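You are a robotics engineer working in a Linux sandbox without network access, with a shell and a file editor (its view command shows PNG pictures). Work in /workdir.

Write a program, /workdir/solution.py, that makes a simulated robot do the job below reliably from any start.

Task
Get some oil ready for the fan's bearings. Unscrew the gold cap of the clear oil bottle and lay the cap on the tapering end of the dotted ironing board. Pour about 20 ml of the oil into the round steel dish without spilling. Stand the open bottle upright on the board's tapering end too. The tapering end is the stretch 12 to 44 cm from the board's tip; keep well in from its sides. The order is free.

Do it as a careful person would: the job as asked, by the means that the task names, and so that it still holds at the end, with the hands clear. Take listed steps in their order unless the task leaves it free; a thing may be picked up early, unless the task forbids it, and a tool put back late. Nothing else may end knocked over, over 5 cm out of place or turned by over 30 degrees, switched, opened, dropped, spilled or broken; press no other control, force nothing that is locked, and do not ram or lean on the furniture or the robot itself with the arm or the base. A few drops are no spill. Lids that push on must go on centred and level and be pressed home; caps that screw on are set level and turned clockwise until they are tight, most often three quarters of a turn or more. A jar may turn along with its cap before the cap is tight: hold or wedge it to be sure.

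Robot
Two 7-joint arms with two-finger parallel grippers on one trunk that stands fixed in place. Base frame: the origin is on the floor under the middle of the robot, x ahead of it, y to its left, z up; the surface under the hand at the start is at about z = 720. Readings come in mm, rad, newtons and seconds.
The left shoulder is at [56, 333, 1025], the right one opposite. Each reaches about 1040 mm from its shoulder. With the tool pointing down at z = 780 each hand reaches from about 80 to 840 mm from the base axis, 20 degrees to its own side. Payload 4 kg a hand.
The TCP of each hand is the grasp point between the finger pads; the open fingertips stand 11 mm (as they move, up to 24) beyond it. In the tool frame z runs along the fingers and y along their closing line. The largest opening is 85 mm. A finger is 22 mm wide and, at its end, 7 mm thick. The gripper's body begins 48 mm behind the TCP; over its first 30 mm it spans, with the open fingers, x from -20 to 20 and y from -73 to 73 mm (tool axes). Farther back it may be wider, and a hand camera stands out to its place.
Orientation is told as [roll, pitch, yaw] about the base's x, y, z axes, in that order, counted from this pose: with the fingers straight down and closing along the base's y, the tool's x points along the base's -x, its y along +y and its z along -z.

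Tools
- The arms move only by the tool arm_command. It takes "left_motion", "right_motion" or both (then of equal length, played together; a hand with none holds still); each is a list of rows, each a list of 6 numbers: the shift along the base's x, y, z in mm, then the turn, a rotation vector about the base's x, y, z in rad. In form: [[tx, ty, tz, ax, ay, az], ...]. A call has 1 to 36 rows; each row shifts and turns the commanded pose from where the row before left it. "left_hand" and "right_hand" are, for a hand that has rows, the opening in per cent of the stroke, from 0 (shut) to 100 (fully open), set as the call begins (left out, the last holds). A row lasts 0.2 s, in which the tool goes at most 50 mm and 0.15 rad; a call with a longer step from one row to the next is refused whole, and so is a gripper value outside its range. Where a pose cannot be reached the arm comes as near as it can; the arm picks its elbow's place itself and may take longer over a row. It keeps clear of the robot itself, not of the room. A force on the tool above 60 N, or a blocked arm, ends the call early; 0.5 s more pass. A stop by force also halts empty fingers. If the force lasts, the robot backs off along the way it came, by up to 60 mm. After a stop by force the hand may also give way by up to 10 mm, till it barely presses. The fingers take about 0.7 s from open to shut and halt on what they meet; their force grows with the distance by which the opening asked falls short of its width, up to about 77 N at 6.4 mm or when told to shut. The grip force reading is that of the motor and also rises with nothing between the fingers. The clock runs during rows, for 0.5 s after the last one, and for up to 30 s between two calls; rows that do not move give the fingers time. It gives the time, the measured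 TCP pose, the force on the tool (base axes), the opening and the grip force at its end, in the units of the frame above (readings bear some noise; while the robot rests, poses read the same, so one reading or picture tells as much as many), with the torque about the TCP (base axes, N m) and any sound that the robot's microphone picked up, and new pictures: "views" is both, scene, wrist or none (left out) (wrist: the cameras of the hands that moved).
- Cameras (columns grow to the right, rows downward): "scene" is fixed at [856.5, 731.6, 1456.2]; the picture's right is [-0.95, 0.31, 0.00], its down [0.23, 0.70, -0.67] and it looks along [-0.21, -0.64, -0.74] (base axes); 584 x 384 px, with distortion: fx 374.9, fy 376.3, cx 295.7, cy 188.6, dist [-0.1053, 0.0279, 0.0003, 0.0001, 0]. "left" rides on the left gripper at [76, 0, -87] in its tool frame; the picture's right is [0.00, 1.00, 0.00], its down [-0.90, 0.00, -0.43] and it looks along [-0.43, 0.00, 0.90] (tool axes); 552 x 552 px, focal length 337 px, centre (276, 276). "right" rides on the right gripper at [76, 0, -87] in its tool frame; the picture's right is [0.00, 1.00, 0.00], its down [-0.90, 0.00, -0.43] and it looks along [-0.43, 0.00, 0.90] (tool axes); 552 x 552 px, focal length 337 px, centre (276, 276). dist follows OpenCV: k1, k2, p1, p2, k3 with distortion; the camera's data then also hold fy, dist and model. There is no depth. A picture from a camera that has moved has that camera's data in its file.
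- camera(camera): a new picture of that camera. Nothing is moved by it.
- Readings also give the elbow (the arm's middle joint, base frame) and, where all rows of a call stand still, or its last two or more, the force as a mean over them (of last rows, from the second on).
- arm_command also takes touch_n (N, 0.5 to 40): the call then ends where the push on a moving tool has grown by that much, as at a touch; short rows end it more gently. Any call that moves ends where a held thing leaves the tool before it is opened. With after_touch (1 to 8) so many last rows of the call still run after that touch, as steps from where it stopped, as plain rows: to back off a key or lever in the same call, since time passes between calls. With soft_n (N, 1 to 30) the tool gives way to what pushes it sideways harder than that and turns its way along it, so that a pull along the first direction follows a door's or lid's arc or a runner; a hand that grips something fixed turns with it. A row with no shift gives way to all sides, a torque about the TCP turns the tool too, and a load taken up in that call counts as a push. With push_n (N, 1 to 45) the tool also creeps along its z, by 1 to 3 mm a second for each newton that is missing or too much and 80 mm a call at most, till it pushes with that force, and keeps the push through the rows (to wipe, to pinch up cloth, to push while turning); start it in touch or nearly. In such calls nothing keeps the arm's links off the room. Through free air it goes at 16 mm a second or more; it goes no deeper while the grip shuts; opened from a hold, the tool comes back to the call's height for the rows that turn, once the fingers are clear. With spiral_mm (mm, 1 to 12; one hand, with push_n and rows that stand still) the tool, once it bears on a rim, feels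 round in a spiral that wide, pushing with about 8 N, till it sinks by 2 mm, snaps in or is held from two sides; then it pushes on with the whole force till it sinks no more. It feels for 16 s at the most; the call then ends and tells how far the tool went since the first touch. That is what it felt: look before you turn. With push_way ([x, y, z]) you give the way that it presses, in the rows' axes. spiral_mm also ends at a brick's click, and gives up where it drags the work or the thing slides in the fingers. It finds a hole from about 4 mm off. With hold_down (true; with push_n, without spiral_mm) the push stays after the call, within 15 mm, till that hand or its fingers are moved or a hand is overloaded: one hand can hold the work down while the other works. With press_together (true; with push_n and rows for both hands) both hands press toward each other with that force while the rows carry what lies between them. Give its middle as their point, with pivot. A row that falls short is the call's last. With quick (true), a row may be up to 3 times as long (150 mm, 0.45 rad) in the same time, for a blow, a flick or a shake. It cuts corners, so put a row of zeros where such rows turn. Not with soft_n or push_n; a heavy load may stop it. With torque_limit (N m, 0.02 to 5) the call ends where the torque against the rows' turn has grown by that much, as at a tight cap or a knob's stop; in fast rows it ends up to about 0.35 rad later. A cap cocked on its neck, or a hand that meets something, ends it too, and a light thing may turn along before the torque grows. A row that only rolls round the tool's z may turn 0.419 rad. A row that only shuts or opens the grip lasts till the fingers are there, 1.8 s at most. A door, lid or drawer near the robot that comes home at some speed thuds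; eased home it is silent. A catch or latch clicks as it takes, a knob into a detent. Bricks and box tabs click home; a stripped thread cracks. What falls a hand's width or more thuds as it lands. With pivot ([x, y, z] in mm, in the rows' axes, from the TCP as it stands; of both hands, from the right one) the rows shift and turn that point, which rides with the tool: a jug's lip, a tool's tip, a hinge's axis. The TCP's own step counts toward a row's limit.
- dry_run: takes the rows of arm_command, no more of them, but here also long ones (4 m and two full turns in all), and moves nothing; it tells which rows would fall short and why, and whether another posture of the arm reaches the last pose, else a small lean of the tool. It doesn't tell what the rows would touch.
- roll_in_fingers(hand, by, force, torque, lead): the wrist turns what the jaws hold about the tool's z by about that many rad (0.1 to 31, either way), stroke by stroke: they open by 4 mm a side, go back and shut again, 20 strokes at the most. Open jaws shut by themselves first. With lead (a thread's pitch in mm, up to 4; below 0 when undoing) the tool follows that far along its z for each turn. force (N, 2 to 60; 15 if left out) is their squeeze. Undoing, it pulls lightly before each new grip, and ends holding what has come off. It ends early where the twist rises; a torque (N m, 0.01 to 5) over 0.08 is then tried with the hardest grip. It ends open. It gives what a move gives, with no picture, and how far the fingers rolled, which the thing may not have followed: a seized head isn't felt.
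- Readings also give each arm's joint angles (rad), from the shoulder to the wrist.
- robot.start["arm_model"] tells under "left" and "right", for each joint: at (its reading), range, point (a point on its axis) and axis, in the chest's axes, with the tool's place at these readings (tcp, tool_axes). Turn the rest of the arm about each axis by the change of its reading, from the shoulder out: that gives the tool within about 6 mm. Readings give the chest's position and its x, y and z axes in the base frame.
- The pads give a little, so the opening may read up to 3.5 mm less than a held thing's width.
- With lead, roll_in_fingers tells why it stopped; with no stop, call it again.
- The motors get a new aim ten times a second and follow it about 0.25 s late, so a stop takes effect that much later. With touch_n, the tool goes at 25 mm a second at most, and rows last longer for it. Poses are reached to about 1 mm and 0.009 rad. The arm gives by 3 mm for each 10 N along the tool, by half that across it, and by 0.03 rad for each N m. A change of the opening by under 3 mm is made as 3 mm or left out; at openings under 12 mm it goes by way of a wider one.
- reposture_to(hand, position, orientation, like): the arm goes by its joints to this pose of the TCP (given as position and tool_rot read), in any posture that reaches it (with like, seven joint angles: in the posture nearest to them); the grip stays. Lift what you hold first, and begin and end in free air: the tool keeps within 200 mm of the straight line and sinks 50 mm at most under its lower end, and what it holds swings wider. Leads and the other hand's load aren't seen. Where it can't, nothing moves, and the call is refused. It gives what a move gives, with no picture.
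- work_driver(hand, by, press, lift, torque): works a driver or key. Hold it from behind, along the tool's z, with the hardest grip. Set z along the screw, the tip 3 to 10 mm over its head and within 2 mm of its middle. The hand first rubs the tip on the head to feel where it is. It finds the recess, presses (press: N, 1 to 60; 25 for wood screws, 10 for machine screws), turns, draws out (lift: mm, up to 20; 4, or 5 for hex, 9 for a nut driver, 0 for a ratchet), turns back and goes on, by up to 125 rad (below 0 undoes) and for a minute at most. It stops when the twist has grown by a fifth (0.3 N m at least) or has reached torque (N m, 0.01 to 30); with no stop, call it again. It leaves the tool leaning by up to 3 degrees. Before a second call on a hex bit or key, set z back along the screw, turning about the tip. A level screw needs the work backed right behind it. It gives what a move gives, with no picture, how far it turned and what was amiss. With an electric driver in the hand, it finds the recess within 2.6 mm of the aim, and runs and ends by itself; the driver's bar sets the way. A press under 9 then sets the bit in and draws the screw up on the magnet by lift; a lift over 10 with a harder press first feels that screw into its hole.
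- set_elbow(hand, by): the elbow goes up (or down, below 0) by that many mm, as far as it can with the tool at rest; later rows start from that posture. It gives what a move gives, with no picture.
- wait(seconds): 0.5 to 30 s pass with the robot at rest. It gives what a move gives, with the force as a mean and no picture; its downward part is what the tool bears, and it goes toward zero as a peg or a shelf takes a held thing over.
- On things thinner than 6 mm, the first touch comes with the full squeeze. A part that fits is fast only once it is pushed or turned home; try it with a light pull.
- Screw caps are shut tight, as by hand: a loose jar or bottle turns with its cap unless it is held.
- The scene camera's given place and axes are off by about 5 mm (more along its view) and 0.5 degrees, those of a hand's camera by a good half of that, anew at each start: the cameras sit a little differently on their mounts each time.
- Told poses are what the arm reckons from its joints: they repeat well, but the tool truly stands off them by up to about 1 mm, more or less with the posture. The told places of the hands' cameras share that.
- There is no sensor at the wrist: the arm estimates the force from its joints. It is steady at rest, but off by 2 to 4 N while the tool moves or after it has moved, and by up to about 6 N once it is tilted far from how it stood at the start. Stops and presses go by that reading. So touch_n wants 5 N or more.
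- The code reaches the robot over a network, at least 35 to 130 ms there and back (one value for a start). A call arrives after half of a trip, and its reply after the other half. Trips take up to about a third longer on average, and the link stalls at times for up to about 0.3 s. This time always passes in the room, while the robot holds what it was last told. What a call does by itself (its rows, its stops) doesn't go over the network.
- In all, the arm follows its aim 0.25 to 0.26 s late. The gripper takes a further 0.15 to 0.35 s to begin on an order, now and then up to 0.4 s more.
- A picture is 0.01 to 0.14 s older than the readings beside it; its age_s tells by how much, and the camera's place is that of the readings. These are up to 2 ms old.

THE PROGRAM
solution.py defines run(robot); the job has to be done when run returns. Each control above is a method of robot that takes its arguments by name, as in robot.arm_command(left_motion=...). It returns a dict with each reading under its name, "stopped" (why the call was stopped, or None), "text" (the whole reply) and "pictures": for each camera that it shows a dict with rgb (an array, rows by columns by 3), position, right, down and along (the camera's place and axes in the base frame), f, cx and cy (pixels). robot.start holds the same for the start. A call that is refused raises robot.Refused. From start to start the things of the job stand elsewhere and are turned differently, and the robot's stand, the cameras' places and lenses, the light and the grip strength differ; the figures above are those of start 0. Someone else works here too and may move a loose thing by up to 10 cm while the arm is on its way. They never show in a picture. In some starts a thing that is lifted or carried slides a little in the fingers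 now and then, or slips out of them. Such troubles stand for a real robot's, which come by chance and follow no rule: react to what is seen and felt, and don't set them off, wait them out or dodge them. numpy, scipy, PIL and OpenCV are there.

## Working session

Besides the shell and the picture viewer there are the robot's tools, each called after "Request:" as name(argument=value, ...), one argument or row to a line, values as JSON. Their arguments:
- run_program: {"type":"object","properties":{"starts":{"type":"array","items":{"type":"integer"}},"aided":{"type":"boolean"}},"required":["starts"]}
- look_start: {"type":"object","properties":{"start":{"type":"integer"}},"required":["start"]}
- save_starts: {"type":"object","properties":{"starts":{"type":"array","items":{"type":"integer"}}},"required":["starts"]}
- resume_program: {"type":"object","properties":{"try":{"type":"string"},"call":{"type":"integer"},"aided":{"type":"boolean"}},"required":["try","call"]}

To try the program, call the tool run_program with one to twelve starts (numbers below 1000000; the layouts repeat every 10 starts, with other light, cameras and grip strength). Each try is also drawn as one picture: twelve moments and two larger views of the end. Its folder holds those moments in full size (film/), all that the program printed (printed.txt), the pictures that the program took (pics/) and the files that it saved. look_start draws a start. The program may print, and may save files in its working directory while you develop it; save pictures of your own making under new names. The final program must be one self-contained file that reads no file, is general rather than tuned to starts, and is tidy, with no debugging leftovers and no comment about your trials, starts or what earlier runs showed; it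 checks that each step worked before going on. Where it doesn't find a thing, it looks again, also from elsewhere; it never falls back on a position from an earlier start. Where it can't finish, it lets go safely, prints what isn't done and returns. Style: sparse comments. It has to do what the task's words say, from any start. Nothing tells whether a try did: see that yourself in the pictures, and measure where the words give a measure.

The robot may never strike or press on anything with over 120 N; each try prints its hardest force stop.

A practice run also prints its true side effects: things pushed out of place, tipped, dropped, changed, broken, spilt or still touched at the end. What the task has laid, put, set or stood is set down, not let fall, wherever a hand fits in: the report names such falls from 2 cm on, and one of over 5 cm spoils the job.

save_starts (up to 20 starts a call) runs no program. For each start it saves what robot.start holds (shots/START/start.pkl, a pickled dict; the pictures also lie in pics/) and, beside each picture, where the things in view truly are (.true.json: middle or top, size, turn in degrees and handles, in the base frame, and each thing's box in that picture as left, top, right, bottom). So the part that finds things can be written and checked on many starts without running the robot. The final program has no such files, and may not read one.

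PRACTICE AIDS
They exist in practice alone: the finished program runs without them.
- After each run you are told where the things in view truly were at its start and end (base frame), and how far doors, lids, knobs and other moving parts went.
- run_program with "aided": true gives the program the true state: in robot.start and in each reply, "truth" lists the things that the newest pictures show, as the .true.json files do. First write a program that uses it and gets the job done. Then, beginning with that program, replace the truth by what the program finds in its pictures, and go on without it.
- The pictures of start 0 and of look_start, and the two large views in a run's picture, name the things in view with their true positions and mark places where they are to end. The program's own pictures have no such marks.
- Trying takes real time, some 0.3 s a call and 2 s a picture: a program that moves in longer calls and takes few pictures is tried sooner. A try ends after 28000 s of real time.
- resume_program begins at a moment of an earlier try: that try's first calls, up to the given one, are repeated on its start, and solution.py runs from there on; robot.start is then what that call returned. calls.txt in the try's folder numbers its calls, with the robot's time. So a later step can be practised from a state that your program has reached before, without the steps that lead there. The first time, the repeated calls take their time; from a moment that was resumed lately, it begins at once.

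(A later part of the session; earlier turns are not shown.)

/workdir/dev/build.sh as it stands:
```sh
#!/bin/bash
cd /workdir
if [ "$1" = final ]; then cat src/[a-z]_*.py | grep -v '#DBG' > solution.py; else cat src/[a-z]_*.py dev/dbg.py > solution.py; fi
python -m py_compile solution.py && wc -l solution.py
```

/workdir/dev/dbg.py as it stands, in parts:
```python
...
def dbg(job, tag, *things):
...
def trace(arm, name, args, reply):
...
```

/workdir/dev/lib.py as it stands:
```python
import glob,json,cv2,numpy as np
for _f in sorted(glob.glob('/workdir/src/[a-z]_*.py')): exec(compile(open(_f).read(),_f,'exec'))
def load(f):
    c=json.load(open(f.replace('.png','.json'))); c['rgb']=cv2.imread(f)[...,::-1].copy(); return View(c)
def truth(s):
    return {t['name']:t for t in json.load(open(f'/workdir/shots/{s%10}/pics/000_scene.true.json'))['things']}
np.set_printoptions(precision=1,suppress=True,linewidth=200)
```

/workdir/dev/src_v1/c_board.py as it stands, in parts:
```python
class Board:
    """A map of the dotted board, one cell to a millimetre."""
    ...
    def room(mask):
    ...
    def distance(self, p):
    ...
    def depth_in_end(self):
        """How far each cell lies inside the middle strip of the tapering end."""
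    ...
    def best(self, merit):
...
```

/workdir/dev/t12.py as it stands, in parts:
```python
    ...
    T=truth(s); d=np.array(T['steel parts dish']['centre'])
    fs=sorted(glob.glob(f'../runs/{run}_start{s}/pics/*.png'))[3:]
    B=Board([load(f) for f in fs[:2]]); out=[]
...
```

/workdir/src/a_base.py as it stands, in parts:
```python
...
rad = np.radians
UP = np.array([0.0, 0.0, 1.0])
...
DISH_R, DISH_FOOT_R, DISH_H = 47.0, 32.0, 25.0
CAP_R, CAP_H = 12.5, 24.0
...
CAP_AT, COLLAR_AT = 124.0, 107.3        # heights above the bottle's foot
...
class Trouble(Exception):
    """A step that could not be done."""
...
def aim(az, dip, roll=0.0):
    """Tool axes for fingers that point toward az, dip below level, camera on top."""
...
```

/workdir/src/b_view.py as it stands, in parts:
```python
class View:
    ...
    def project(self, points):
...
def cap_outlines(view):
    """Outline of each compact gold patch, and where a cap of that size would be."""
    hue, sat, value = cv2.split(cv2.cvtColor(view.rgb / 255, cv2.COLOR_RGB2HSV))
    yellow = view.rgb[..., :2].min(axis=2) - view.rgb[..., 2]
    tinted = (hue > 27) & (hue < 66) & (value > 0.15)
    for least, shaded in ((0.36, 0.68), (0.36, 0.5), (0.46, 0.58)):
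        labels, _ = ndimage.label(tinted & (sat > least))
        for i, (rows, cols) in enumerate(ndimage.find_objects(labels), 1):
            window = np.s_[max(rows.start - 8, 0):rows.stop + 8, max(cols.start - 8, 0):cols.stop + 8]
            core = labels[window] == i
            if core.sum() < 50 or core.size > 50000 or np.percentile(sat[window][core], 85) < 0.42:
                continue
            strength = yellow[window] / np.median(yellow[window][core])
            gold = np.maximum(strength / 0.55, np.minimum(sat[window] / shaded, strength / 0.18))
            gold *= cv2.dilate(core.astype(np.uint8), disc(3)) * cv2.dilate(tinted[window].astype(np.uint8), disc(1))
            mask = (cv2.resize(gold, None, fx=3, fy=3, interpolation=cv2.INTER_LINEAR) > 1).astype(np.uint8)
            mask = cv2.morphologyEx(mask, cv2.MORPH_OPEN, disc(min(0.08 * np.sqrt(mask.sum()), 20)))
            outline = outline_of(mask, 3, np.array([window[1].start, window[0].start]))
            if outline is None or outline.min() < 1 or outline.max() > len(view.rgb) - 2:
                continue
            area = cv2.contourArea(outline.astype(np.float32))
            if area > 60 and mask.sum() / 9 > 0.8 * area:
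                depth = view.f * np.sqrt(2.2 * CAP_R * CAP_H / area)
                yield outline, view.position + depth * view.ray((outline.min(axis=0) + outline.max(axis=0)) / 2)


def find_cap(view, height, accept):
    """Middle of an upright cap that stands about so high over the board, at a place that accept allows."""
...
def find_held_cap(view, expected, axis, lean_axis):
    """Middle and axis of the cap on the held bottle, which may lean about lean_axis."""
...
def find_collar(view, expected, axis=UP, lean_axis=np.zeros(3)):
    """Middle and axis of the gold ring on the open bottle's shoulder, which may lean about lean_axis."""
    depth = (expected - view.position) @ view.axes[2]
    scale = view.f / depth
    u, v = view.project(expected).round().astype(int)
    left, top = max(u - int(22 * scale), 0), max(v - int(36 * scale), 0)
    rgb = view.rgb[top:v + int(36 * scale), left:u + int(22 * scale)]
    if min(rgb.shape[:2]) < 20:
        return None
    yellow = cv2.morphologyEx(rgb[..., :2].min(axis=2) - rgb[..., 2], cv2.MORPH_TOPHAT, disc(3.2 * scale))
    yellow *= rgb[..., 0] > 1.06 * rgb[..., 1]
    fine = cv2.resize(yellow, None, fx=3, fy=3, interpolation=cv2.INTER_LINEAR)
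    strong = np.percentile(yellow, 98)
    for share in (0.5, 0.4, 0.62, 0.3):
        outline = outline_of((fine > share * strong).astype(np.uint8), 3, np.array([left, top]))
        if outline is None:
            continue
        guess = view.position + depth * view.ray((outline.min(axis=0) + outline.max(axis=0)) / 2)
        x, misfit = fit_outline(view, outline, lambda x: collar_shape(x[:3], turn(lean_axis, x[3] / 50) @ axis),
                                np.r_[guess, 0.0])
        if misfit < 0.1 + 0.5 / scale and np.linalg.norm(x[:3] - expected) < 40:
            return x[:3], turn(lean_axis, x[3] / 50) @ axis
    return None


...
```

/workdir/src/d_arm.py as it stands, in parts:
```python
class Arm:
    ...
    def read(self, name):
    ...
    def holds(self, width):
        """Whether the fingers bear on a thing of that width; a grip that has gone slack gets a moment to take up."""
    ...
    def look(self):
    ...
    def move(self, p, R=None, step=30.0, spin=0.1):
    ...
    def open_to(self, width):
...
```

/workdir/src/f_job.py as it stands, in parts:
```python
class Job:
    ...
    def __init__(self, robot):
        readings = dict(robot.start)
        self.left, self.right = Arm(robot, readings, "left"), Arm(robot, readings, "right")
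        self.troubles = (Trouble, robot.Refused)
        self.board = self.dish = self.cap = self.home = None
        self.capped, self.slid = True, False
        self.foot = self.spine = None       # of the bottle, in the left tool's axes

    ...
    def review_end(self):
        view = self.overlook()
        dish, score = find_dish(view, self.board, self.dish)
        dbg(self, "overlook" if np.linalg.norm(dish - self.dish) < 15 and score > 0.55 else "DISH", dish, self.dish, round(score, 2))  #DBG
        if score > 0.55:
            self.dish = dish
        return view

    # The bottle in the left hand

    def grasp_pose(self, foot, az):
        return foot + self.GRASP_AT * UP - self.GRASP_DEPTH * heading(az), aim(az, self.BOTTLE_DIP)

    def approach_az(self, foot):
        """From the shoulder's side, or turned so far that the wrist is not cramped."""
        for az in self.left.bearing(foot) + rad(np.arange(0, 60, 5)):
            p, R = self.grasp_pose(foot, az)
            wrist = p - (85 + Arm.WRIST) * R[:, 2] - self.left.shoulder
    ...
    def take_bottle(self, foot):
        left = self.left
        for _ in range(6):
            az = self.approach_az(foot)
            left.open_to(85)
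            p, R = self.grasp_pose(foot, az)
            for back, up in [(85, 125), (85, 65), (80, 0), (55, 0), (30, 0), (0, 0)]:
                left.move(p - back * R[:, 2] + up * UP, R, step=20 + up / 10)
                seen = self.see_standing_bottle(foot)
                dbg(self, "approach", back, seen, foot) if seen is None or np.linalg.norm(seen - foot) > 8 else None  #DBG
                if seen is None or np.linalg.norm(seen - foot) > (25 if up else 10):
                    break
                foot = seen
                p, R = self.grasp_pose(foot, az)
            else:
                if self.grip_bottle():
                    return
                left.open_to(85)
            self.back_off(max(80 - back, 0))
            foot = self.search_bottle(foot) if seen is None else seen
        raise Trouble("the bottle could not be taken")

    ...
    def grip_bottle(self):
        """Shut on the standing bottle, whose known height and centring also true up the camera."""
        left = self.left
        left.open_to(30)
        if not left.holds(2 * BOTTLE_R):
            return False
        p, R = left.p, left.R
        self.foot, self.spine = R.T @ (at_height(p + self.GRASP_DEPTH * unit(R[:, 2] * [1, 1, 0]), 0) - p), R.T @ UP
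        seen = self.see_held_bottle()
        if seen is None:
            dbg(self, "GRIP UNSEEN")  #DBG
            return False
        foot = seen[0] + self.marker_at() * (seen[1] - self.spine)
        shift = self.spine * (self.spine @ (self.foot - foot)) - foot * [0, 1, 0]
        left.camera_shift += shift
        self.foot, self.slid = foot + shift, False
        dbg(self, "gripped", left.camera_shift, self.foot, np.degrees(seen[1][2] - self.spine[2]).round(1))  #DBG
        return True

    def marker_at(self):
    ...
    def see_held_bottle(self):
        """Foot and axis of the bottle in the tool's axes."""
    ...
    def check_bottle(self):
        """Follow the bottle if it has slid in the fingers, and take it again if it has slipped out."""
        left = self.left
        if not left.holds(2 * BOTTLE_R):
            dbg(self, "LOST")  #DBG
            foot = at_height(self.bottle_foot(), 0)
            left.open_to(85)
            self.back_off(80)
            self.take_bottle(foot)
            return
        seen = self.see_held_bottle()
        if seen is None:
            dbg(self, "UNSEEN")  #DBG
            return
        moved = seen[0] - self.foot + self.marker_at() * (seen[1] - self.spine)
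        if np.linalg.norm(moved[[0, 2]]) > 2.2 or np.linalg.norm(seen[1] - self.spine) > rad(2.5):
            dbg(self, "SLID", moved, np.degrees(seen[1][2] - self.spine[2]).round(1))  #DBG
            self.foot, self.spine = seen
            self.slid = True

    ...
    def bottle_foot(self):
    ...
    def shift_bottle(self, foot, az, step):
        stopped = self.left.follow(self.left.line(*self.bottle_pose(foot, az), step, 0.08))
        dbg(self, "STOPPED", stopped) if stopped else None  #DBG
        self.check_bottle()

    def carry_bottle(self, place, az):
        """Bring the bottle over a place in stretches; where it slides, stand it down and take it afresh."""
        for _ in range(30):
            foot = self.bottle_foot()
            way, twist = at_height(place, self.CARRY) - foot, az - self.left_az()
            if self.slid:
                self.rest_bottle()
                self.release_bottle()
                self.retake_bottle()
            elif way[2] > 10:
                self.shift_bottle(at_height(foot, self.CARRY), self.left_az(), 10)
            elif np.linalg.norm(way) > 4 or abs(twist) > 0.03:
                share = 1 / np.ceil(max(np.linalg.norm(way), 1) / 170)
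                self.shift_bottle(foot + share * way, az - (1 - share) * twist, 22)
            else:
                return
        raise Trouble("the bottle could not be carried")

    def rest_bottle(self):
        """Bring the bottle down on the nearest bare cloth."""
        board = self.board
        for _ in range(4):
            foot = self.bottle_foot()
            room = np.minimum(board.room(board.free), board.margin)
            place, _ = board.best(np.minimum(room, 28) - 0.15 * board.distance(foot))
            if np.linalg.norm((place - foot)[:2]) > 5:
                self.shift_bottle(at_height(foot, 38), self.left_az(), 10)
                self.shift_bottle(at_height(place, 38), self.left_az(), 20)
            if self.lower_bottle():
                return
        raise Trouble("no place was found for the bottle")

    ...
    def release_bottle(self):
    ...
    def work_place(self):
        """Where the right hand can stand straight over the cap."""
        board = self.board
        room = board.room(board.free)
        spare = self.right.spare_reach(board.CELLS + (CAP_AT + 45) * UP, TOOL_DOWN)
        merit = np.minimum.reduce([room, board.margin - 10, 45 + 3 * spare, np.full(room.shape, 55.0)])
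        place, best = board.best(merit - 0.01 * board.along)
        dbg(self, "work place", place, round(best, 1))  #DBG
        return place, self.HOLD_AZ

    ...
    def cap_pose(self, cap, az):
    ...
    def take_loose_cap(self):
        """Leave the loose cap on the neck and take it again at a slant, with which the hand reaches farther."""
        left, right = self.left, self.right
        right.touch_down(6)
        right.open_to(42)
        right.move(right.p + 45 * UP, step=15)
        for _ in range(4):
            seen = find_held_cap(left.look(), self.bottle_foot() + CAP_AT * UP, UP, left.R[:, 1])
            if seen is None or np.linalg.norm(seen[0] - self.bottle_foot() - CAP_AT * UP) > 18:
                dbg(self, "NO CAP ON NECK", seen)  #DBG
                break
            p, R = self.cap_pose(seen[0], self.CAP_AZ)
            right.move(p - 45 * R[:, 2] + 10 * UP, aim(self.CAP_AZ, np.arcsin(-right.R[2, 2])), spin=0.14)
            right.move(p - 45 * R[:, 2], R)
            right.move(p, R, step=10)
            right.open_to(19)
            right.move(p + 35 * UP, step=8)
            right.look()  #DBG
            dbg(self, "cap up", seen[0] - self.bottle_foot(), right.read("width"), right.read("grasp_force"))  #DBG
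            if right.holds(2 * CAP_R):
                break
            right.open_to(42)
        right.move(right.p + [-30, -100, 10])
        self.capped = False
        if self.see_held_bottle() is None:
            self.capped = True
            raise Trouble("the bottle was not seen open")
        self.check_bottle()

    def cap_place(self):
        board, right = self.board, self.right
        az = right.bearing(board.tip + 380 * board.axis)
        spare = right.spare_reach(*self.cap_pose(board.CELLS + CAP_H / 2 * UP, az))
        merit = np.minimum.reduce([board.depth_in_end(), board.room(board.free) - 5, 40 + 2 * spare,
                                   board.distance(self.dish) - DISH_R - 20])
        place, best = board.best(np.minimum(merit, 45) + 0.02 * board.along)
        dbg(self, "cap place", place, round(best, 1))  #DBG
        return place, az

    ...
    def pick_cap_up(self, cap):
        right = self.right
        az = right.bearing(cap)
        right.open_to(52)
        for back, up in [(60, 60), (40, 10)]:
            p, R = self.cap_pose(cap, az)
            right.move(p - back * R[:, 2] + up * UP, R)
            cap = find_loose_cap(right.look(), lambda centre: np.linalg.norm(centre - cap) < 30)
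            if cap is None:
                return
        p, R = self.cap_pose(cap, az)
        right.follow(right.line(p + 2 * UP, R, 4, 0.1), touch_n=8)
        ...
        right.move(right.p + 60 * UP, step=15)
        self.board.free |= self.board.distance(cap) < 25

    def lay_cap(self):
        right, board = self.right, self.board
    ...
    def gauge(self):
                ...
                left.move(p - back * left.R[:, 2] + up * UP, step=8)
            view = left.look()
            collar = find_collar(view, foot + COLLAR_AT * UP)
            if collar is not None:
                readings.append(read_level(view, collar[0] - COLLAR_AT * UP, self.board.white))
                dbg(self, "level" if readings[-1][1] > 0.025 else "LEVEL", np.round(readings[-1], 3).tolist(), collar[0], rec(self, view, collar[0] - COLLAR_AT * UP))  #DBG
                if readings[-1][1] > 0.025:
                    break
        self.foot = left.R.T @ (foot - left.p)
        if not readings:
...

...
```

View /tmp/m.png

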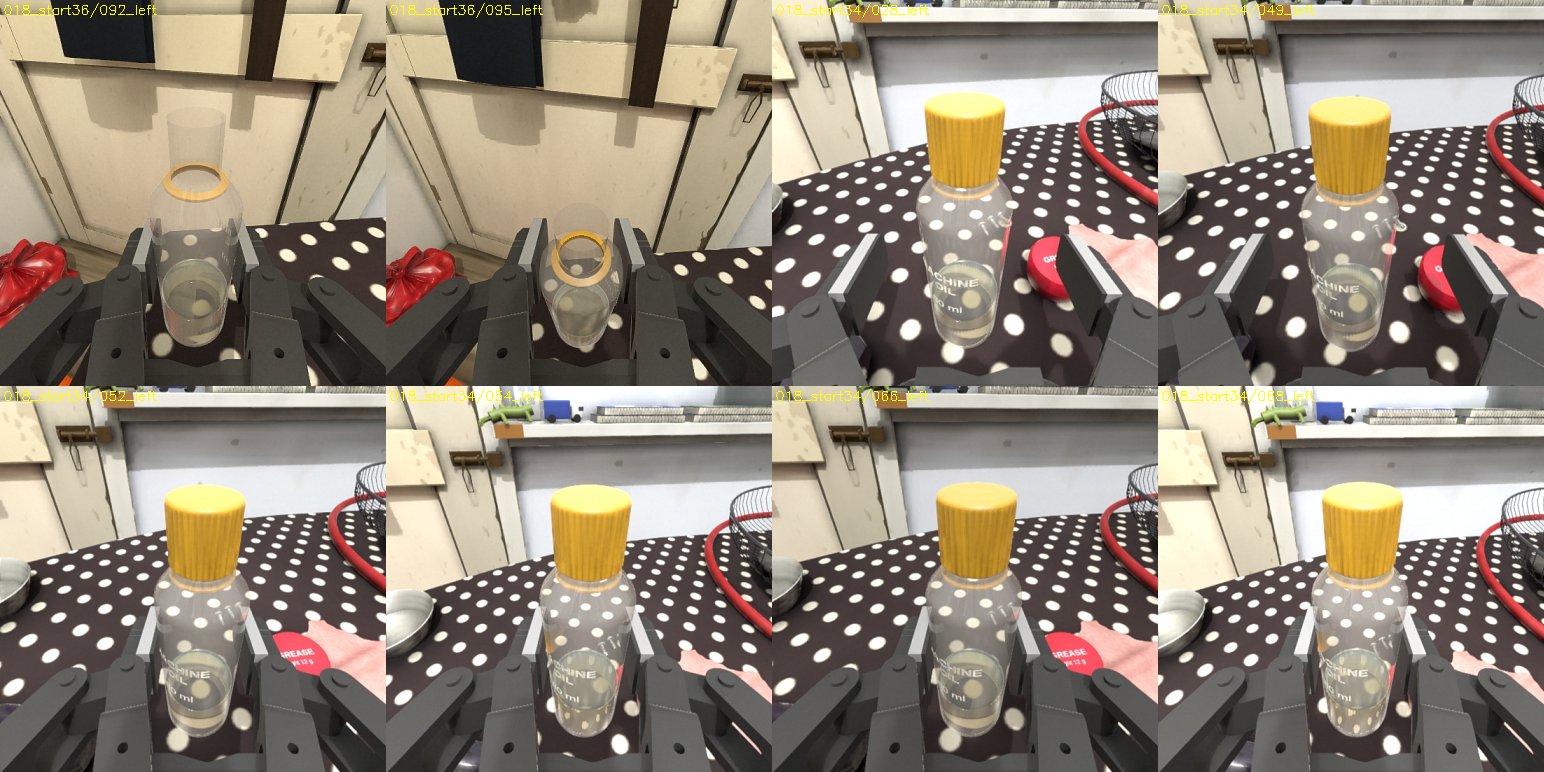

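```bash
cd /workdir; cat >> dev/lib.py <<'E'
_C=np.array([[0,1,0],[-0.9,0,-0.43],[-0.43,0,0.9]]); _C/=np.linalg.norm(_C,axis=1)[:,None]
def tool(v):
    R=v.axes.T@_C
    return v.position-R@[76,0,-87],R
E
cat > dev/t15.py <<'E'
from lib import *
import lib
fo=lib.fit_outline
def spy(view,outline,shape,guess):
    x,m=fo(view,outline,shape,guess); print('   fit',x,round(m,2),outline.min(0),outline.max(0)); return x,m
lib.fit_outline=spy
foot=np.array([-65.5,0,20.4])
for f in ('092','095'):
    v=load(f'/workdir/runs/018_start36/pics/{f}_left.png'); p,R=tool(v); spine=R.T@UP
    e=p+R@(foot+COLLAR_AT*spine); print(f,e,v.project(e))
    print(lib.find_collar(v,e,UP,R[:,1]))
for f in ('028','049','052','054','066','068'):
    v=load(f'/workdir/runs/018_start34/pics/{f}_left.png'); p,R=tool(v); spine=R.T@UP
    e=p+R@(foot+CAP_AT*spine); print(f,e)
    print(lib.find_held_cap(v,e,UP,R[:,1]))
print(v.rgb[135:175:4,280].astype(int).tolist())
E
cd dev; python t15.py
```

```text
092 [817.  453.3 828.3] [273.  261.8]
   fit [817.7 451.8 829.7  -0.2] 0.1 [232.7 231.3] [325.7 287. ]
(array([817.7, 451.8, 829.7]), array([0., 0., 1.]))
095 [816.9 453.6 872.6] [275.9 262.4]
   fit [805.3 448.5 845.1   3.3] 0.84 [235.3 329. ] [321.3 392.3]
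   fit [804.8 448.3 845.8   3. ] 0.84 [235.  328.7] [321.7 392.3]
   fit [805.8 448.7 844.3   3.7] 0.84 [236. 329.] [321.  392.3]
   fit [804.4 448.2 846.4   3. ] 0.84 [234.7 328.3] [322.  392.3]
None
028 [774.5 164.9 843.9]
   fit [774.9 165.  845.2  -6.1] 0.46 [218.3 148. ] [332.  267.7]
   fit [774.6 165.1 845.3  -7.1] 0.43 [218.3 148. ] [332. 268.]
   fit [775.9 164.9 844.3  -7.9] 0.5 [218.3 151.7] [331.7 267.7]
None
049 [776.1 164.4 844.7]
   fit [773.9 165.2 846.5  -1.2] 0.06 [215.3 138. ] [331.7 277.7]
   fit [773.8 165.2 846.6  -1.4] 0.08 [215.3 138. ] [331.7 277.7]
   fit [775.9 165.  844.5  -8.9] 0.53 [215.7 158.7] [331.7 277.7]
(array([773.9, 165.2, 846.5]), array([ 0., -0.,  1.]))
052 [776.  164.8 845.5]
   fit [773.9 161.5 846.3  -1. ] 0.06 [235.3 141.3] [349.3 278.3]
   fit [773.8 161.5 846.3  -1.1] 0.07 [235.3 141.3] [349.3 278.7]
   fit [776.2 161.1 844.   -8.7] 0.53 [235.3 161.3] [349.  278.3]
(array([773.9, 161.5, 846.3]), array([ 0., -0.,  1.]))
054 [776.  164.7 890.3]
   fit [774.9 161.2 890.2  -5.6] 0.48 [235.3 155. ] [349.3 278.3]
   fit [774.7 161.2 890.2  -6.5] 0.45 [235.3 155. ] [349.3 278.7]
   fit [776.8 160.8 888.2  -9.2] 0.56 [235.3 162.7] [348.7 278.3]
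None
066 [776.2 164.9 845.1]
   fit [774.2 162.3 846.6  -1.2] 0.05 [234.7 137.7] [349.  274.3]
   fit [774.  162.3 846.7  -1.5] 0.07 [234.7 137.7] [349.  274.3]
   fit [775.9 162.  844.9  -7.8] 0.48 [234.7 155.7] [348.7 274.3]
(array([774.2, 162.3, 846.6]), array([ 0., -0.,  1.]))
068 [776.4 164.7 889.8]
   fit [776.2 161.9 889.4  -7.9] 0.5 [234.7 156. ] [348.7 274.3]
   fit [776.  161.9 889.5  -8.5] 0.48 [234.7 156. ] [348.7 274.7]
   fit [777.  161.7 888.7  -8.9] 0.54 [234.7 158.3] [348.3 274.3]
None
[[177, 168, 163], [255, 253, 194], [254, 254, 188], [255, 255, 185], [255, 255, 186], [255, 254, 179], [255, 255, 181], [254, 254, 175], [255, 255, 175], [254, 254, 173]]
```

```bash
cd /workdir; python - <<'E'
p='src/b_view.py'; s=open(p).read()
def rep(a,b,n=1):
    global s
    assert s.count(a)==n,(a,s.count(a))
    s=s.replace(a,b)
rep('''    for least, shaded in ((0.36, 0.68), (0.36, 0.5), (0.46, 0.58)):
        labels, _ = ndimage.label(tinted & (sat > least))
''','''    glare = (view.rgb[..., :2].min(axis=2) > 232) & (yellow > 30)
    for least, shaded, washed in ((0.36, 0.68, 0), (0.36, 0.5, 0), (0.46, 0.58, 0), (0.36, 0.68, 1)):
        if washed:
            sat, yellow = np.where(glare, 0.7, sat), np.where(glare, 150, yellow)
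        labels, _ = ndimage.label(tinted & (sat > least))
''')
rep('''    left, top = max(u - int(22 * scale), 0), max(v - int(36 * scale), 0)
    rgb = view.rgb[top:v + int(36 * scale), left:u + int(22 * scale)]
''','''    left, top = max(u - int(22 * scale), 0), max(v - int(30 * scale), 0)
    rgb = view.rgb[top:max(v + int(52 * scale), 0), left:max(u + int(22 * scale), 0)]
''')
rep("np.percentile(yellow, 98)","np.percentile(yellow, 98.3)")
rep("np.linalg.norm(x[:3] - expected) < 40","np.linalg.norm(x[:3] - expected) < 55")
open(p,'w').write(s)
E
cat > dev/reg.py <<'E'
"""Regression of the held/standing bottle finders against the traces of aided runs."""
from lib import *
import re,sys,os,pickle
from multiprocessing import Pool
def cases(d):
    tr=[]
    for l in open(d+'/trace.txt'):
        m=re.search(r'^ *(\S+) (\w) .*?p=\[(.*?)\] w=(\S+).*tle \[(.*?)\] tilt (\S+) rel \[(.*?)\]',l)
        c=re.search(r'cap \[(.*?)\] tilt',l)
        if m and c: tr.append((float(m[1]),m[2],np.array(eval(m[3])),float(m[4]),np.array(eval(m[5])),float(m[6]),np.array(eval(c[1]))))
    cams=[float(l.split()[1]) for l in open(d+'/calls.txt') if 'camera' in l]
    pics=sorted(f for f in glob.glob(d+'/pics/*.png') if '/000_' not in f)
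    if len(cams)!=len(pics): return []
    out=[]
    for t,f in zip(cams,pics):
        if 'left' not in f: continue
        prev=[r for r in tr if r[0]<=t+0.01]; pl=[r for r in prev if r[1]=='l']
        if not pl: continue
        r=prev[-1]; out.append((f,pl[-1][2],pl[-1][3],r[4],r[5],r[6]))
    return out
def one(c):
    f,pp,w,b,tilt,cap=c
    v=load(f); v.rgb=np.clip(v.rgb*GAIN,0,255).astype('f4'); p,R=tool(v)
    if tilt>20 or abs(R[2,1])>0.1 or np.linalg.norm(b-p)>220: return None
    capped=np.linalg.norm(cap-b)<66
    if not capped and np.linalg.norm(cap-b)<100: return None
    if w<50 or np.linalg.norm(b-p)<12 and w<70:
        sp=np.array([np.cos(rad(12)),0,-np.sin(rad(12))]); e=p+R@(np.array([-65.5,0,20.4])+(CAP_AT if capped else COLLAR_AT)*sp)
        s=(find_held_cap if capped else find_collar)(v,e,R@sp,R[:,1]); kind='held'
    elif capped:
        s=find_cap(v,CAP_AT,lambda c:True); s=None if s is None else (s,UP); kind='stand'
    else: s=find_collar(v,b+[5,5,41]); kind='stand'
    true=cap if capped else b+[0,0,41]
    return f,kind+('cap' if capped else 'col'),None if s is None else np.linalg.norm(s[0]-true),None if s is None else abs(np.degrees(np.arccos(s[1][2]))-tilt)
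GAIN=np.array(eval(sys.argv[1]),'f4') if len(sys.argv)>1 else 1
if __name__=='__main__':
    C=[c for d in sorted(glob.glob('/workdir/runs/0[1-9][0-9]_start*')) if os.path.exists(d+'/trace.txt') for c in cases(d)]
    if len(sys.argv)>2: C=C[::int(sys.argv[2])]
    with Pool(os.cpu_count()) as P: res=[r for r in P.map(one,C,8) if r]
    for k in sorted({r[1] for r in res}):
        rr=[r for r in res if r[1]==k]; bad=[r for r in rr if r[2] is None or r[2]>11 or r[3]>3.5]
        print(k,len(rr),'bad',len(bad),[(r[0][14:-9].replace('start','').replace('/pics',''),None if r[2] is None else (round(r[2]),round(r[3]))) for r in bad[:14]])
E
cd dev; nproc; time python reg.py
```

```text
2
heldcap 170 bad 0 []/workdir/dev/reg.py:34: RuntimeWarning: invalid value encountered in arccos
  return f,kind+('cap' if capped else 'col'),None if s is None else np.linalg.norm(s[0]-true),None if s is None else abs(np.degrees(np.arccos(s[1][2]))-tilt)
/workdir/dev/reg.py:34: RuntimeWarning: invalid value encountered in arccos
  return f,kind+('cap' if capped else 'col'),None if s is None else np.linalg.norm(s[0]-true),None if s is None else abs(np.degrees(np.arccos(s[1][2]))-tilt)
Traceback (most recent call last):
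  File "/workdir/dev/reg.py", line 42, in <module>
    print(k,len(rr),'bad',len(bad),[(r[0][14:-9].replace('start','').replace('/pics',''),None if r[2] is None else (round(r[2]),round(r[3]))) for r in bad[:14]])
                                                                                                                                ~~~~~^^^^^^
ValueError: cannot convert float NaN to integer

real	1m11.227s
user	2m14.275s
sys	0m5.231s
```

```bash
cd /workdir/dev; sed -i 's/np.arccos(s\[1\]\[2\])/np.arccos(min(s[1][2],1))/' reg.py; export OMP_NUM_THREADS=1 OPENBLAS_NUM_THREADS=1; time python reg.py; python reg.py "[1.25,1.25,1.25]" 3;  python reg.py "[0.85,0.92,1.1]" 3; python reg.py "[1.1,1.0,0.85]" 3
```

```text
heldcap 170 bad 0 []
heldcol 575 bad 14 [('013_22/193', None), ('017_50/144', (153, 1)), ('017_50/147', (159, 1)), ('017_50/151', (159, 1)), ('017_50/152', (159, 1)), ('017_50/155', (160, 1)), ('017_50/157', (153, 1)), ('017_50/159', (209, 0)), ('017_50/181', (153, 0)), ('017_50/184', (160, 1)), ('017_50/187', (159, 1)), ('017_50/188', (159, 1)), ('017_50/192', (158, 56)), ('018_36/209', (11, 1))]
standcap 152 bad 7 [('013_24/014', (1056, 0)), ('013_27/014', None), ('016_44/014', (1047, 0)), ('016_47/014', (1088, 0)), ('017_53/018', (170816, 0)), ('018_34/014', (1032, 0)), ('018_37/014', (1069, 0))]
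standcol 25 bad 0 []
heldcap 55 bad 2 [('012_23/033', None), ('016_44/037', None)]
heldcol 194 bad 35 [('013_22/075', None), ('013_22/092', None), ('013_22/098', None), ('013_22/107', None), ('013_22/115', None), ('013_22/136', None), ('013_22/145', None), ('013_22/152', None), ('013_22/169', None), ('013_22/183', None), ('013_22/191', None), ('013_22/206', None), ('013_22/215', None), ('013_22/223', None)]
standcap 53 bad 5 [('013_27/014', None), ('016_44/014', (1047, 0)), ('017_53/018', (170826, 0)), ('018_34/014', (1032, 0)), ('018_37/014', (1067, 0))]
standcol 10 bad 1 [('013_26/176', None)]
heldcap 55 bad 21 [('012_23/033', None), ('013_20/037', None), ('013_22/030', None), ('013_22/037', None), ('013_23/035', None), ('013_26/041', None), ('015_41/033', None), ('015_41/040', None), ('016_44/030', None), ('016_44/037', (3, 6)), ('016_47/035', None), ('017_53/046', None), ('018_33/035', None), ('018_33/060', None)]
heldcol 194 bad 16 [('013_22/152', None), ('013_22/169', None), ('013_26/070', None), ('017_50/151', (159, 2)), ('017_50/157', (153, 1)), ('017_50/181', (153, 0)), ('017_50/188', (159, 1)), ('018_33/073', None), ('018_34/107', None), ('018_34/173', None), ('018_36/209', (12, 1)), ('018_37/073', None), ('018_37/080', None), ('018_37/100', None)]
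standcap 53 bad 19 [('012_23/025', None), ('013_23/028', (417, 0)), ('013_24/021', (12, 0)), ('013_27/014', None), ('013_28/019', None), ('013_28/025', None), ('014_30/021', (12, 0)), ('014_31/021', (12, 0)), ('015_41/026', None), ('016_44/014', None), ('016_47/028', None), ('017_53/018', (170800, 0)), ('018_34/014', None), ('018_34/028', None)]
standcol 10 bad 1 [('013_26/176', None)]
heldcap 55 bad 3 [('015_41/040', None), ('016_44/037', None), ('017_50/060', None)]
heldcol 194 bad 8 [('017_50/151', (159, 1)), ('017_50/157', (153, 0)), ('017_50/181', (153, 0)), ('017_50/188', (160, 1)), ('018_36/157', (11, 4)), ('018_36/209', None), ('018_36/215', None), ('018_36/221', None)]
standcap 53 bad 7 [('013_27/014', (1107, 0)), ('016_44/014', (1048, 0)), ('016_47/028', None), ('017_53/018', (12, 0)), ('018_34/014', (1035, 0)), ('018_34/040', (11, 0)), ('018_37/014', (1069, 0))]
standcol 10 bad 0 []
real	0m59.352s
user	1m53.737s
sys	0m2.974s
```

```bash
cd /workdir/dev; cat > t16.py <<'E'
from lib import *
for d in sorted(glob.glob('/workdir/runs/01[2-8]_start*')):
    pics=sorted(glob.glob(d+'/pics/*_left.png'))
    b=Board([load(pics[1]),load(pics[2])]); w=b.white
    out=[]
    for f in pics[1::max(len(pics)//5,1)][:5]:
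        v=load(f); reg=np.vstack([v.rgb[538:550,40:512].reshape(-1,3)]); g=reg.mean(1); sel=reg[(g>np.percentile(g,10))&(g<np.percentile(g,70))]
        m=sel.mean(0); out.append('%.2f %.2f (%3d)'%(m[0]/m[1],m[2]/m[1],m[1]))
    print(d[14:], '%.2f %.2f (%d) |'%(w[0]/w[1],w[2]/w[1],w[1]), ' | '.join(out))
E
python t16.py
```

```text
012_start21 1.02 0.93 (246) | 1.05 0.95 ( 55) | 1.07 0.99 ( 64) | 1.04 0.99 ( 52) | 1.06 0.98 ( 47) | 1.06 0.98 ( 47)
012_start23 1.01 0.97 (220) | 1.03 0.97 ( 50) | 1.01 1.00 ( 70) | 1.01 0.99 ( 71) | 1.01 0.99 ( 69) | 1.03 0.99 ( 62)
013_start20 1.03 0.95 (204) | 1.06 0.95 ( 41) | 1.07 0.99 ( 46) | 1.06 0.98 ( 49) | 1.07 0.97 ( 42) | 1.07 0.98 ( 43)
013_start22 1.00 0.97 (254) | 1.08 0.90 ( 58) | 1.07 0.94 ( 67) | 1.11 0.92 ( 56) | 1.13 0.93 ( 57) | 1.13 0.93 ( 54)
013_start23 1.01 0.96 (220) | 1.03 0.97 ( 50) | 1.02 0.99 ( 69) | 1.02 1.00 ( 58) | 1.03 0.99 ( 50) | 1.03 0.98 ( 54)
013_start24 1.01 0.95 (233) | 1.00 0.97 ( 48) | 1.00 0.99 ( 70) | 1.00 0.99 ( 63) | 1.05 1.00 ( 56) | 1.03 0.98 ( 48)
013_start25 1.00 1.00 (254) | 1.04 0.97 ( 55) | 1.05 1.00 ( 60) | 1.04 1.00 ( 55) | 1.04 0.99 ( 55) | 1.04 1.00 ( 58)
013_start26 0.97 0.95 (246) | 0.99 0.92 ( 63) | 1.05 0.95 ( 52) | 1.03 0.95 ( 58) | 1.03 0.94 ( 49) | 1.00 0.90 ( 36)
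013_start27 0.99 0.94 (216) | 0.97 0.97 ( 41) | 0.96 1.00 ( 59) | 0.99 1.00 ( 45) | 0.99 1.01 ( 47) | 0.99 1.01 ( 51)
013_start28 1.00 1.00 (254) | 1.02 0.97 ( 70) | 1.02 1.00 (100) | 1.00 1.00 ( 90) | 1.00 1.00 ( 87) | 1.04 0.99 ( 65)
014_start30 0.99 0.94 (243) | 1.03 0.93 ( 53) | 1.07 0.97 ( 51) | 1.08 0.95 ( 52) | 1.08 0.96 ( 54) | 1.08 0.96 ( 53)
014_start31 1.02 0.92 (232) | 1.03 0.90 ( 56) | 1.06 0.94 ( 55) | 1.08 0.92 ( 46) | 1.08 0.92 ( 50) | 1.06 0.93 ( 49)
015_start41 1.02 0.95 (239) | 1.07 0.89 ( 55) | 1.07 0.93 ( 68) | 1.05 0.92 ( 62) | 1.07 0.90 ( 69) | 1.06 0.92 ( 65)
016_start44 1.00 0.92 (253) | 1.10 0.88 ( 50) | 1.11 0.90 ( 53) | 1.07 0.92 ( 67) | 1.09 0.90 ( 63) | 1.09 0.91 ( 63)
016_start47 1.00 0.97 (254) | 1.08 0.91 ( 57) | 1.07 0.93 ( 71) | 1.06 0.95 ( 59) | 1.11 0.93 ( 52) | 1.10 0.93 ( 52)
017_start50 1.04 0.89 (229) | 1.04 0.91 ( 50) | 1.11 0.94 ( 47) | 1.11 0.94 ( 55) | 1.05 0.94 ( 63) | 1.07 0.92 ( 50)
017_start51 1.00 0.95 (227) | 1.02 0.91 ( 52) | 1.08 0.97 ( 35) | 1.11 0.80 ( 54) | 1.06 0.96 ( 42) | 1.04 0.94 ( 38)
017_start53 1.01 0.94 (251) | 1.03 0.95 ( 52) | 1.02 0.97 ( 67) | 1.01 0.99 ( 55) | 1.03 0.97 ( 56) | 1.05 0.94 ( 41)
018_start32 1.01 0.91 (247) | 1.08 0.86 ( 48) | 1.06 0.90 ( 62) | 1.07 0.89 ( 53) | 1.08 0.89 ( 55) | 1.08 0.88 ( 55)
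018_start33 0.99 0.95 (250) | 0.98 0.95 ( 50) | 0.97 0.98 ( 77) | 0.97 0.98 ( 51) | 1.00 0.95 ( 50) | 1.01 0.98 ( 49)
018_start34 1.01 0.96 (244) | 1.01 0.96 ( 63) | 1.03 0.98 ( 77) | 1.02 0.98 ( 85) | 1.01 0.99 ( 79) | 1.03 0.96 ( 71)
018_start35 1.04 0.90 (227) | 1.08 0.87 ( 47) | 1.07 0.91 ( 58) | 1.06 0.91 ( 64) | 1.10 0.91 ( 53) | 1.13 0.90 ( 50)
018_start36 1.00 0.95 (254) | 1.06 0.87 ( 51) | 1.04 0.91 ( 59) | 1.06 0.89 ( 50) | 1.07 0.89 ( 51) | 1.05 0.89 ( 52)
018_start37 1.00 1.00 (254) | 0.98 0.95 ( 57) | 0.97 0.98 ( 84) | 0.97 0.99 ( 66) | 1.01 0.96 ( 64) | 0.99 0.98 ( 66)
018_start39 1.00 0.94 (238) | 0.99 0.96 ( 47) | 0.97 1.00 ( 62) | 1.00 0.98 ( 50) | 1.00 1.00 ( 53) | 1.00 1.00 ( 49)
```

```bash
cd /workdir; python - <<'E'
p='src/b_view.py'; s=open(p).read()
def rep(a,b,n=1):
    global s
    assert s.count(a)==n,(a,s.count(a))
    s=s.replace(a,b)
rep("yellow *= rgb[..., 0] > 1.06 * rgb[..., 1]","yellow *= rgb[..., 0] > np.minimum(1.06 * rgb[..., 1], 245)")
open(p,'w').write(s)
p='src/f_job.py'; s=open(p).read()
rep("self.capped, self.slid = True, False","self.capped = True\n        self.slide = 0.0                    # how far the bottle's top has moved in the fingers since it was taken")
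rep("self.foot, self.slid = foot + shift, False","self.foot, self.slide = foot + shift, 0.0")
rep('''        """Follow the bottle if it has slid in the fingers, and take it again if it has slipped out."""''','''        """Follow the bottle if it has slid in the fingers, take it again if it is out; tells whether it was seen."""''')
rep('''            self.take_bottle(foot)
            return
        seen = self.see_held_bottle()
        if seen is None:
            dbg(self, "UNSEEN")  #DBG
            return
''','''            self.take_bottle(foot)
        seen = self.see_held_bottle()
        if seen is None:
            dbg(self, "UNSEEN")  #DBG
            return False
''')
rep('''            self.slid = True
''','''            self.slide += np.linalg.norm(moved)
        return True
''')
rep('''            if self.slid:
                self.rest_bottle()''','''            if self.slide > 12:
                self.rest_bottle()''')
rep('''        if self.slid:
            self.release_bottle()''','''        if self.slide:
            self.release_bottle()''')
rep('''where it slides, stand it down''','''where it slides far, stand it down''')
rep('''            room = np.minimum(board.room(board.free), board.margin)
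            place, _ = board.best(np.minimum(room, 28) - 0.15 * board.distance(foot))
''','''            place, _ = board.best(np.minimum(self.room(), 30) - 0.15 * board.distance(foot))
''')
rep('''            self.check_bottle()
            dbg(self, "set down"''','''            if not self.check_bottle() and gap > 4:
                self.foot, self.slide = self.foot - gap * self.spine, self.slide + gap
            dbg(self, "set down"''')
rep('''    # The bottle in the left hand
''','''    def room(self):
        """How far each cell of the board is from its edge and from all that lies on it."""
        board = self.board
        limits = [board.room(board.free), board.margin, board.distance(self.dish) - DISH_R - 3]
        if self.cap is not None:
            limits.append(board.distance(self.cap) - CAP_R - 15)
        return np.minimum.reduce(limits)

    # The bottle in the left hand
''')
rep('''        room = board.room(board.free)
        spare =''','''        room = self.room()
        spare =''')
rep('''        room = board.room(board.free)
        limits = [board.depth_in_end(), room + 5, board.distance(self.dish) - DISH_R - 15]
        if self.cap is not None:
            limits.append(board.distance(self.cap) - 30)
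        merit = np.minimum.reduce(limits)
''','''        room = self.room()
        merit = np.minimum.reduce([board.depth_in_end(), room + 5, board.distance(self.dish) - DISH_R - 15])
''')
rep("[board.depth_in_end(), board.room(board.free) - 5, 40 + 2 * spare,","[board.depth_in_end(), self.room() - 5, 40 + 2 * spare,")
rep('''        self.board.free |= self.board.distance(cap) < 25
''','''        self.board.free |= self.board.distance(cap) < 25
        self.cap = None
''')
open(p,'w').write(s)
E
dev/build.sh; cd dev; export OMP_NUM_THREADS=1 OPENBLAS_NUM_THREADS=1;  python reg.py | grep col; python reg.py "[1.2,1.2,1.2]" 3;  python reg.py "[0.96,1,1.07]" 3; python reg.py "[0.7,0.7,0.7]" 3
```

```text
1154 solution.py
heldcol 575 bad 13 [('017_50/144', (153, 1)), ('017_50/147', (159, 1)), ('017_50/151', (159, 1)), ('017_50/152', (159, 1)), ('017_50/155', (160, 1)), ('017_50/157', (153, 1)), ('017_50/159', (209, 0)), ('017_50/181', (153, 0)), ('017_50/184', (160, 1)), ('017_50/187', (159, 1)), ('017_50/188', (159, 1)), ('017_50/192', (158, 56)), ('018_36/209', (11, 1))]
standcol 25 bad 0 []
heldcap 55 bad 2 [('012_23/033', None), ('016_44/037', None)]
heldcol 194 bad 5 [('017_50/151', (159, 1)), ('017_50/157', (153, 1)), ('017_50/181', (153, 0)), ('017_50/188', (159, 1)), ('018_36/209', (11, 1))]
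standcap 53 bad 5 [('013_27/014', None), ('016_44/014', (1047, 0)), ('017_53/018', (170823, 0)), ('018_34/014', (1032, 0)), ('018_37/014', (1066, 0))]
standcol 10 bad 0 []
heldcap 55 bad 5 [('012_23/033', None), ('018_34/054', None), ('018_34/069', None), ('018_34/078', None), ('018_37/035', (8, 7))]
heldcol 194 bad 4 [('017_50/151', (159, 1)), ('017_50/157', (153, 1)), ('017_50/181', (153, 0)), ('017_50/188', (159, 1))]
standcap 53 bad 10 [('013_27/014', None), ('016_44/014', (1046, 0)), ('017_53/018', (170830, 0)), ('018_34/014', None), ('018_34/028', (328, 0)), ('018_34/047', (312, 0)), ('018_34/062', None), ('018_37/014', None), ('018_37/022', None), ('018_37/028', None)]
standcol 10 bad 0 []
heldcap 55 bad 2 [('018_34/054', None), ('018_34/069', None)]
heldcol 194 bad 5 [('017_50/151', (159, 1)), ('017_50/157', (153, 1)), ('017_50/181', (153, 0)), ('017_50/188', (159, 1)), ('018_36/209', (11, 1))]
standcap 53 bad 6 [('013_27/014', None), ('016_44/014', (1047, 0)), ('017_53/018', (170816, 0)), ('018_34/014', (1032, 0)), ('018_34/028', None), ('018_37/014', (1069, 0))]
standcol 10 bad 0 []
```

```bash
cd /workdir/dev; cat > t15.py <<'E'
from lib import *
import lib
fo=lib.fit_outline
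O=[]
def spy(view,outline,shape,guess):
    x,m=fo(view,outline,shape,guess); print('   fit',x,round(m,2),outline.min(0),outline.max(0)); O.append(outline); return x,m
lib.fit_outline=spy
foot=np.array([-65.5,0,20.4]); ims=[]
for f in ('012_start23/pics/033','016_start44/pics/037'):
    v=load(f'/workdir/runs/{f}_left.png'); v.rgb=np.clip(v.rgb*1.2,0,255); p,R=tool(v); spine=R.T@UP
    e=p+R@(foot+CAP_AT*spine); print(f,e); O.clear()
    print(lib.find_held_cap(v,e,UP,R[:,1]))
    im=v.rgb[...,::-1].astype('u1').copy()
    for o,c in zip(O,[(255,0,0),(0,255,0),(0,0,255),(255,0,255)]*3): cv2.polylines(im,[o.round().astype('i4')],True,c)
    ims.append(cv2.resize(im[100:450,150:400],None,fx=1.6,fy=1.6))
cv2.imwrite('/tmp/m.png',np.hstack(ims))
E
python t15.py
```

```text
012_start23/pics/033 [680.7 109.4 890.1]
   fit [680.  108.2 841.  -32.5] 1.7 [225.3 299.3] [330.7 391.3]
None
016_start44/pics/037 [690.7 -67.4 890.7]
   fit [689.1 -68.6 890.8  -8.6] 0.53 [226.7 155.7] [342.7 274. ]
None
```

View /tmp/m.png

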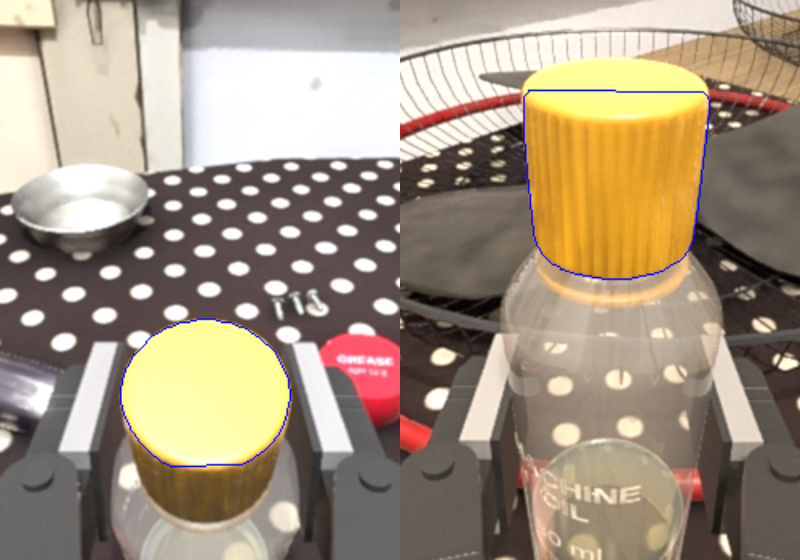

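```bash
cd /workdir; python - <<'E'
p='src/b_view.py'; s=open(p).read()
def rep(a,b,n=1):
    global s
    assert s.count(a)==n,(a,s.count(a))
    s=s.replace(a,b)
rep("(0.46, 0.58, 0), (0.36, 0.68, 1)):","(0.46, 0.58, 0), (0.36, 0.68, 1), (0.48, 0.55, 1)):")
rep("min(axis=2) > 232) & (yellow > 30)","min(axis=2) > 225) & (yellow > 30)")
rep("np.where(glare, 0.7, sat), np.where(glare, 150, yellow)","np.where(glare, 0.7, sat), np.where(glare, 130, yellow)")
open(p,'w').write(s)
p='src/f_job.py'; s=open(p).read()
rep('''                if seen is None or np.linalg.norm(seen - foot) > (25 if up else 10):
                    break
''','''                if seen is None and not back:
                    continue
                if seen is None or np.linalg.norm(seen - foot) > (25 if up else 10):
                    break
''')
rep('''        seen = self.see_held_bottle()
        if seen is None:
            dbg(self, "GRIP UNSEEN")  #DBG
            return False
        foot = seen[0] + self.marker_at() * (seen[1] - self.spine)
        shift = self.spine * (self.spine @ (self.foot - foot)) - foot * [0, 1, 0]
        left.camera_shift += shift
        self.foot, self.slide = foot + shift, 0.0
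        dbg(self, "gripped", left.camera_shift, self.foot, np.degrees(seen[1][2] - self.spine[2]).round(1))  #DBG
        return True
''','''        self.slide = 0.0
        seen = self.see_held_bottle()
        if seen is not None:
            foot = seen[0] + self.marker_at() * (seen[1] - self.spine)
            shift = self.spine * (self.spine @ (self.foot - foot)) - foot * [0, 1, 0]
            left.camera_shift += shift
            self.foot = foot + shift
        dbg(self, "GRIP UNSEEN" if seen is None else "gripped", left.camera_shift, self.foot)  #DBG
        return True
''')
old=s[s.index("        for _ in range(4):\n            seen = find_held_cap(left.look()"):s.index("    def cap_place")]
new='''        neck = self.bottle_foot() + (CAP_AT + 3) * UP
        for _ in range(4):
            seen = find_held_cap(left.look(), neck, UP, left.R[:, 1])
            if seen is None and find_collar(left.look(), self.bottle_foot() + COLLAR_AT * UP) is not None:
                dbg(self, "NO CAP ON NECK")  #DBG
                break
            p, R = self.cap_pose(neck if seen is None else seen[0], self.CAP_AZ)
            right.move(p - 45 * R[:, 2] + 10 * UP, aim(self.CAP_AZ, np.arcsin(-right.R[2, 2])), spin=0.14)
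            right.move(p - 45 * R[:, 2], R)
            right.move(p, R, step=10)
            right.open_to(19)
            if not right.holds(2 * CAP_R):
                right.open_to(42)
            right.move(p + 35 * UP, step=8)
            right.look()  #DBG
            dbg(self, "cap up" if seen is not None and right.read("width") < 27 else "CAP UP", seen, right.read("width"), right.read("grasp_force"))  #DBG
            if right.holds(2 * CAP_R):
                break
            right.open_to(42)
        else:
            raise Trouble("the loose cap could not be taken")
        self.capped = False
        right.move(right.p + [-30, -100, 10])
        self.check_bottle()

'''
s=s.replace(old,new)
open(p,'w').write(s)
E
dev/build.sh; cd dev; python t15.py; export OMP_NUM_THREADS=1 OPENBLAS_NUM_THREADS=1;  python reg.py | grep cap; python reg.py "[1.2,1.2,1.2]" 2 | grep cap
```

```text
1157 solution.py
012_start23/pics/033 [680.7 109.4 890.1]
   fit [679.6 108.1 841.5 -32.4] 1.68 [225.3 299.3] [330.7 391.3]
   fit [662.3 106.7 854.6  18.5] 0.77 [225.3 299.3] [330.7 416.7]
None
016_start44/pics/037 [690.7 -67.4 890.7]
   fit [689.1 -68.6 890.8  -8.6] 0.53 [226.7 155.7] [342.7 274. ]
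   fit [687.7 -67.1 892.9  -0.7] 0.08 [226.3 134.7] [343. 274.]
(array([687.7, -67.1, 892.9]), array([ 0., -0.,  1.]))
heldcap 170 bad 0 []
standcap 152 bad 7 [('013_24/014', (1056, 0)), ('013_27/014', None), ('016_44/014', (1047, 0)), ('016_47/014', (1088, 0)), ('017_53/018', (170816, 0)), ('018_34/014', (1032, 0)), ('018_37/014', (1069, 0))]
heldcap 88 bad 1 [('016_47/033', None)]
standcap 70 bad 2 [('013_24/014', (1056, 0)), ('017_53/018', (170823, 0))]
```

```bash
cd /workdir; python - <<'E'
p='src/f_job.py'; s=open(p).read()
def rep(a,b,n=1):
    global s
    assert s.count(a)==n,(a,s.count(a))
    s=s.replace(a,b)
rep('''            seen = find_held_cap(left.look(), neck, UP, left.R[:, 1])
            if seen is None and find_collar(left.look(), self.bottle_foot() + COLLAR_AT * UP) is not None:
                dbg(self, "NO CAP ON NECK")  #DBG
                break
            p, R = self.cap_pose(neck if seen is None else seen[0], self.CAP_AZ)
''','''            view = left.look()
            seen = find_held_cap(view, neck, UP, left.R[:, 1])
            on_neck = seen is not None and np.linalg.norm(seen[0] - neck) < 16
            if not on_neck and find_collar(view, self.bottle_foot() + COLLAR_AT * UP) is not None:
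                dbg(self, "NO CAP ON NECK")  #DBG
                break
            p, R = self.cap_pose(seen[0] if on_neck else neck, self.CAP_AZ)
''')
open(p,'w').write(s)
E
dev/build.sh
```

```text
1159 solution.py
```

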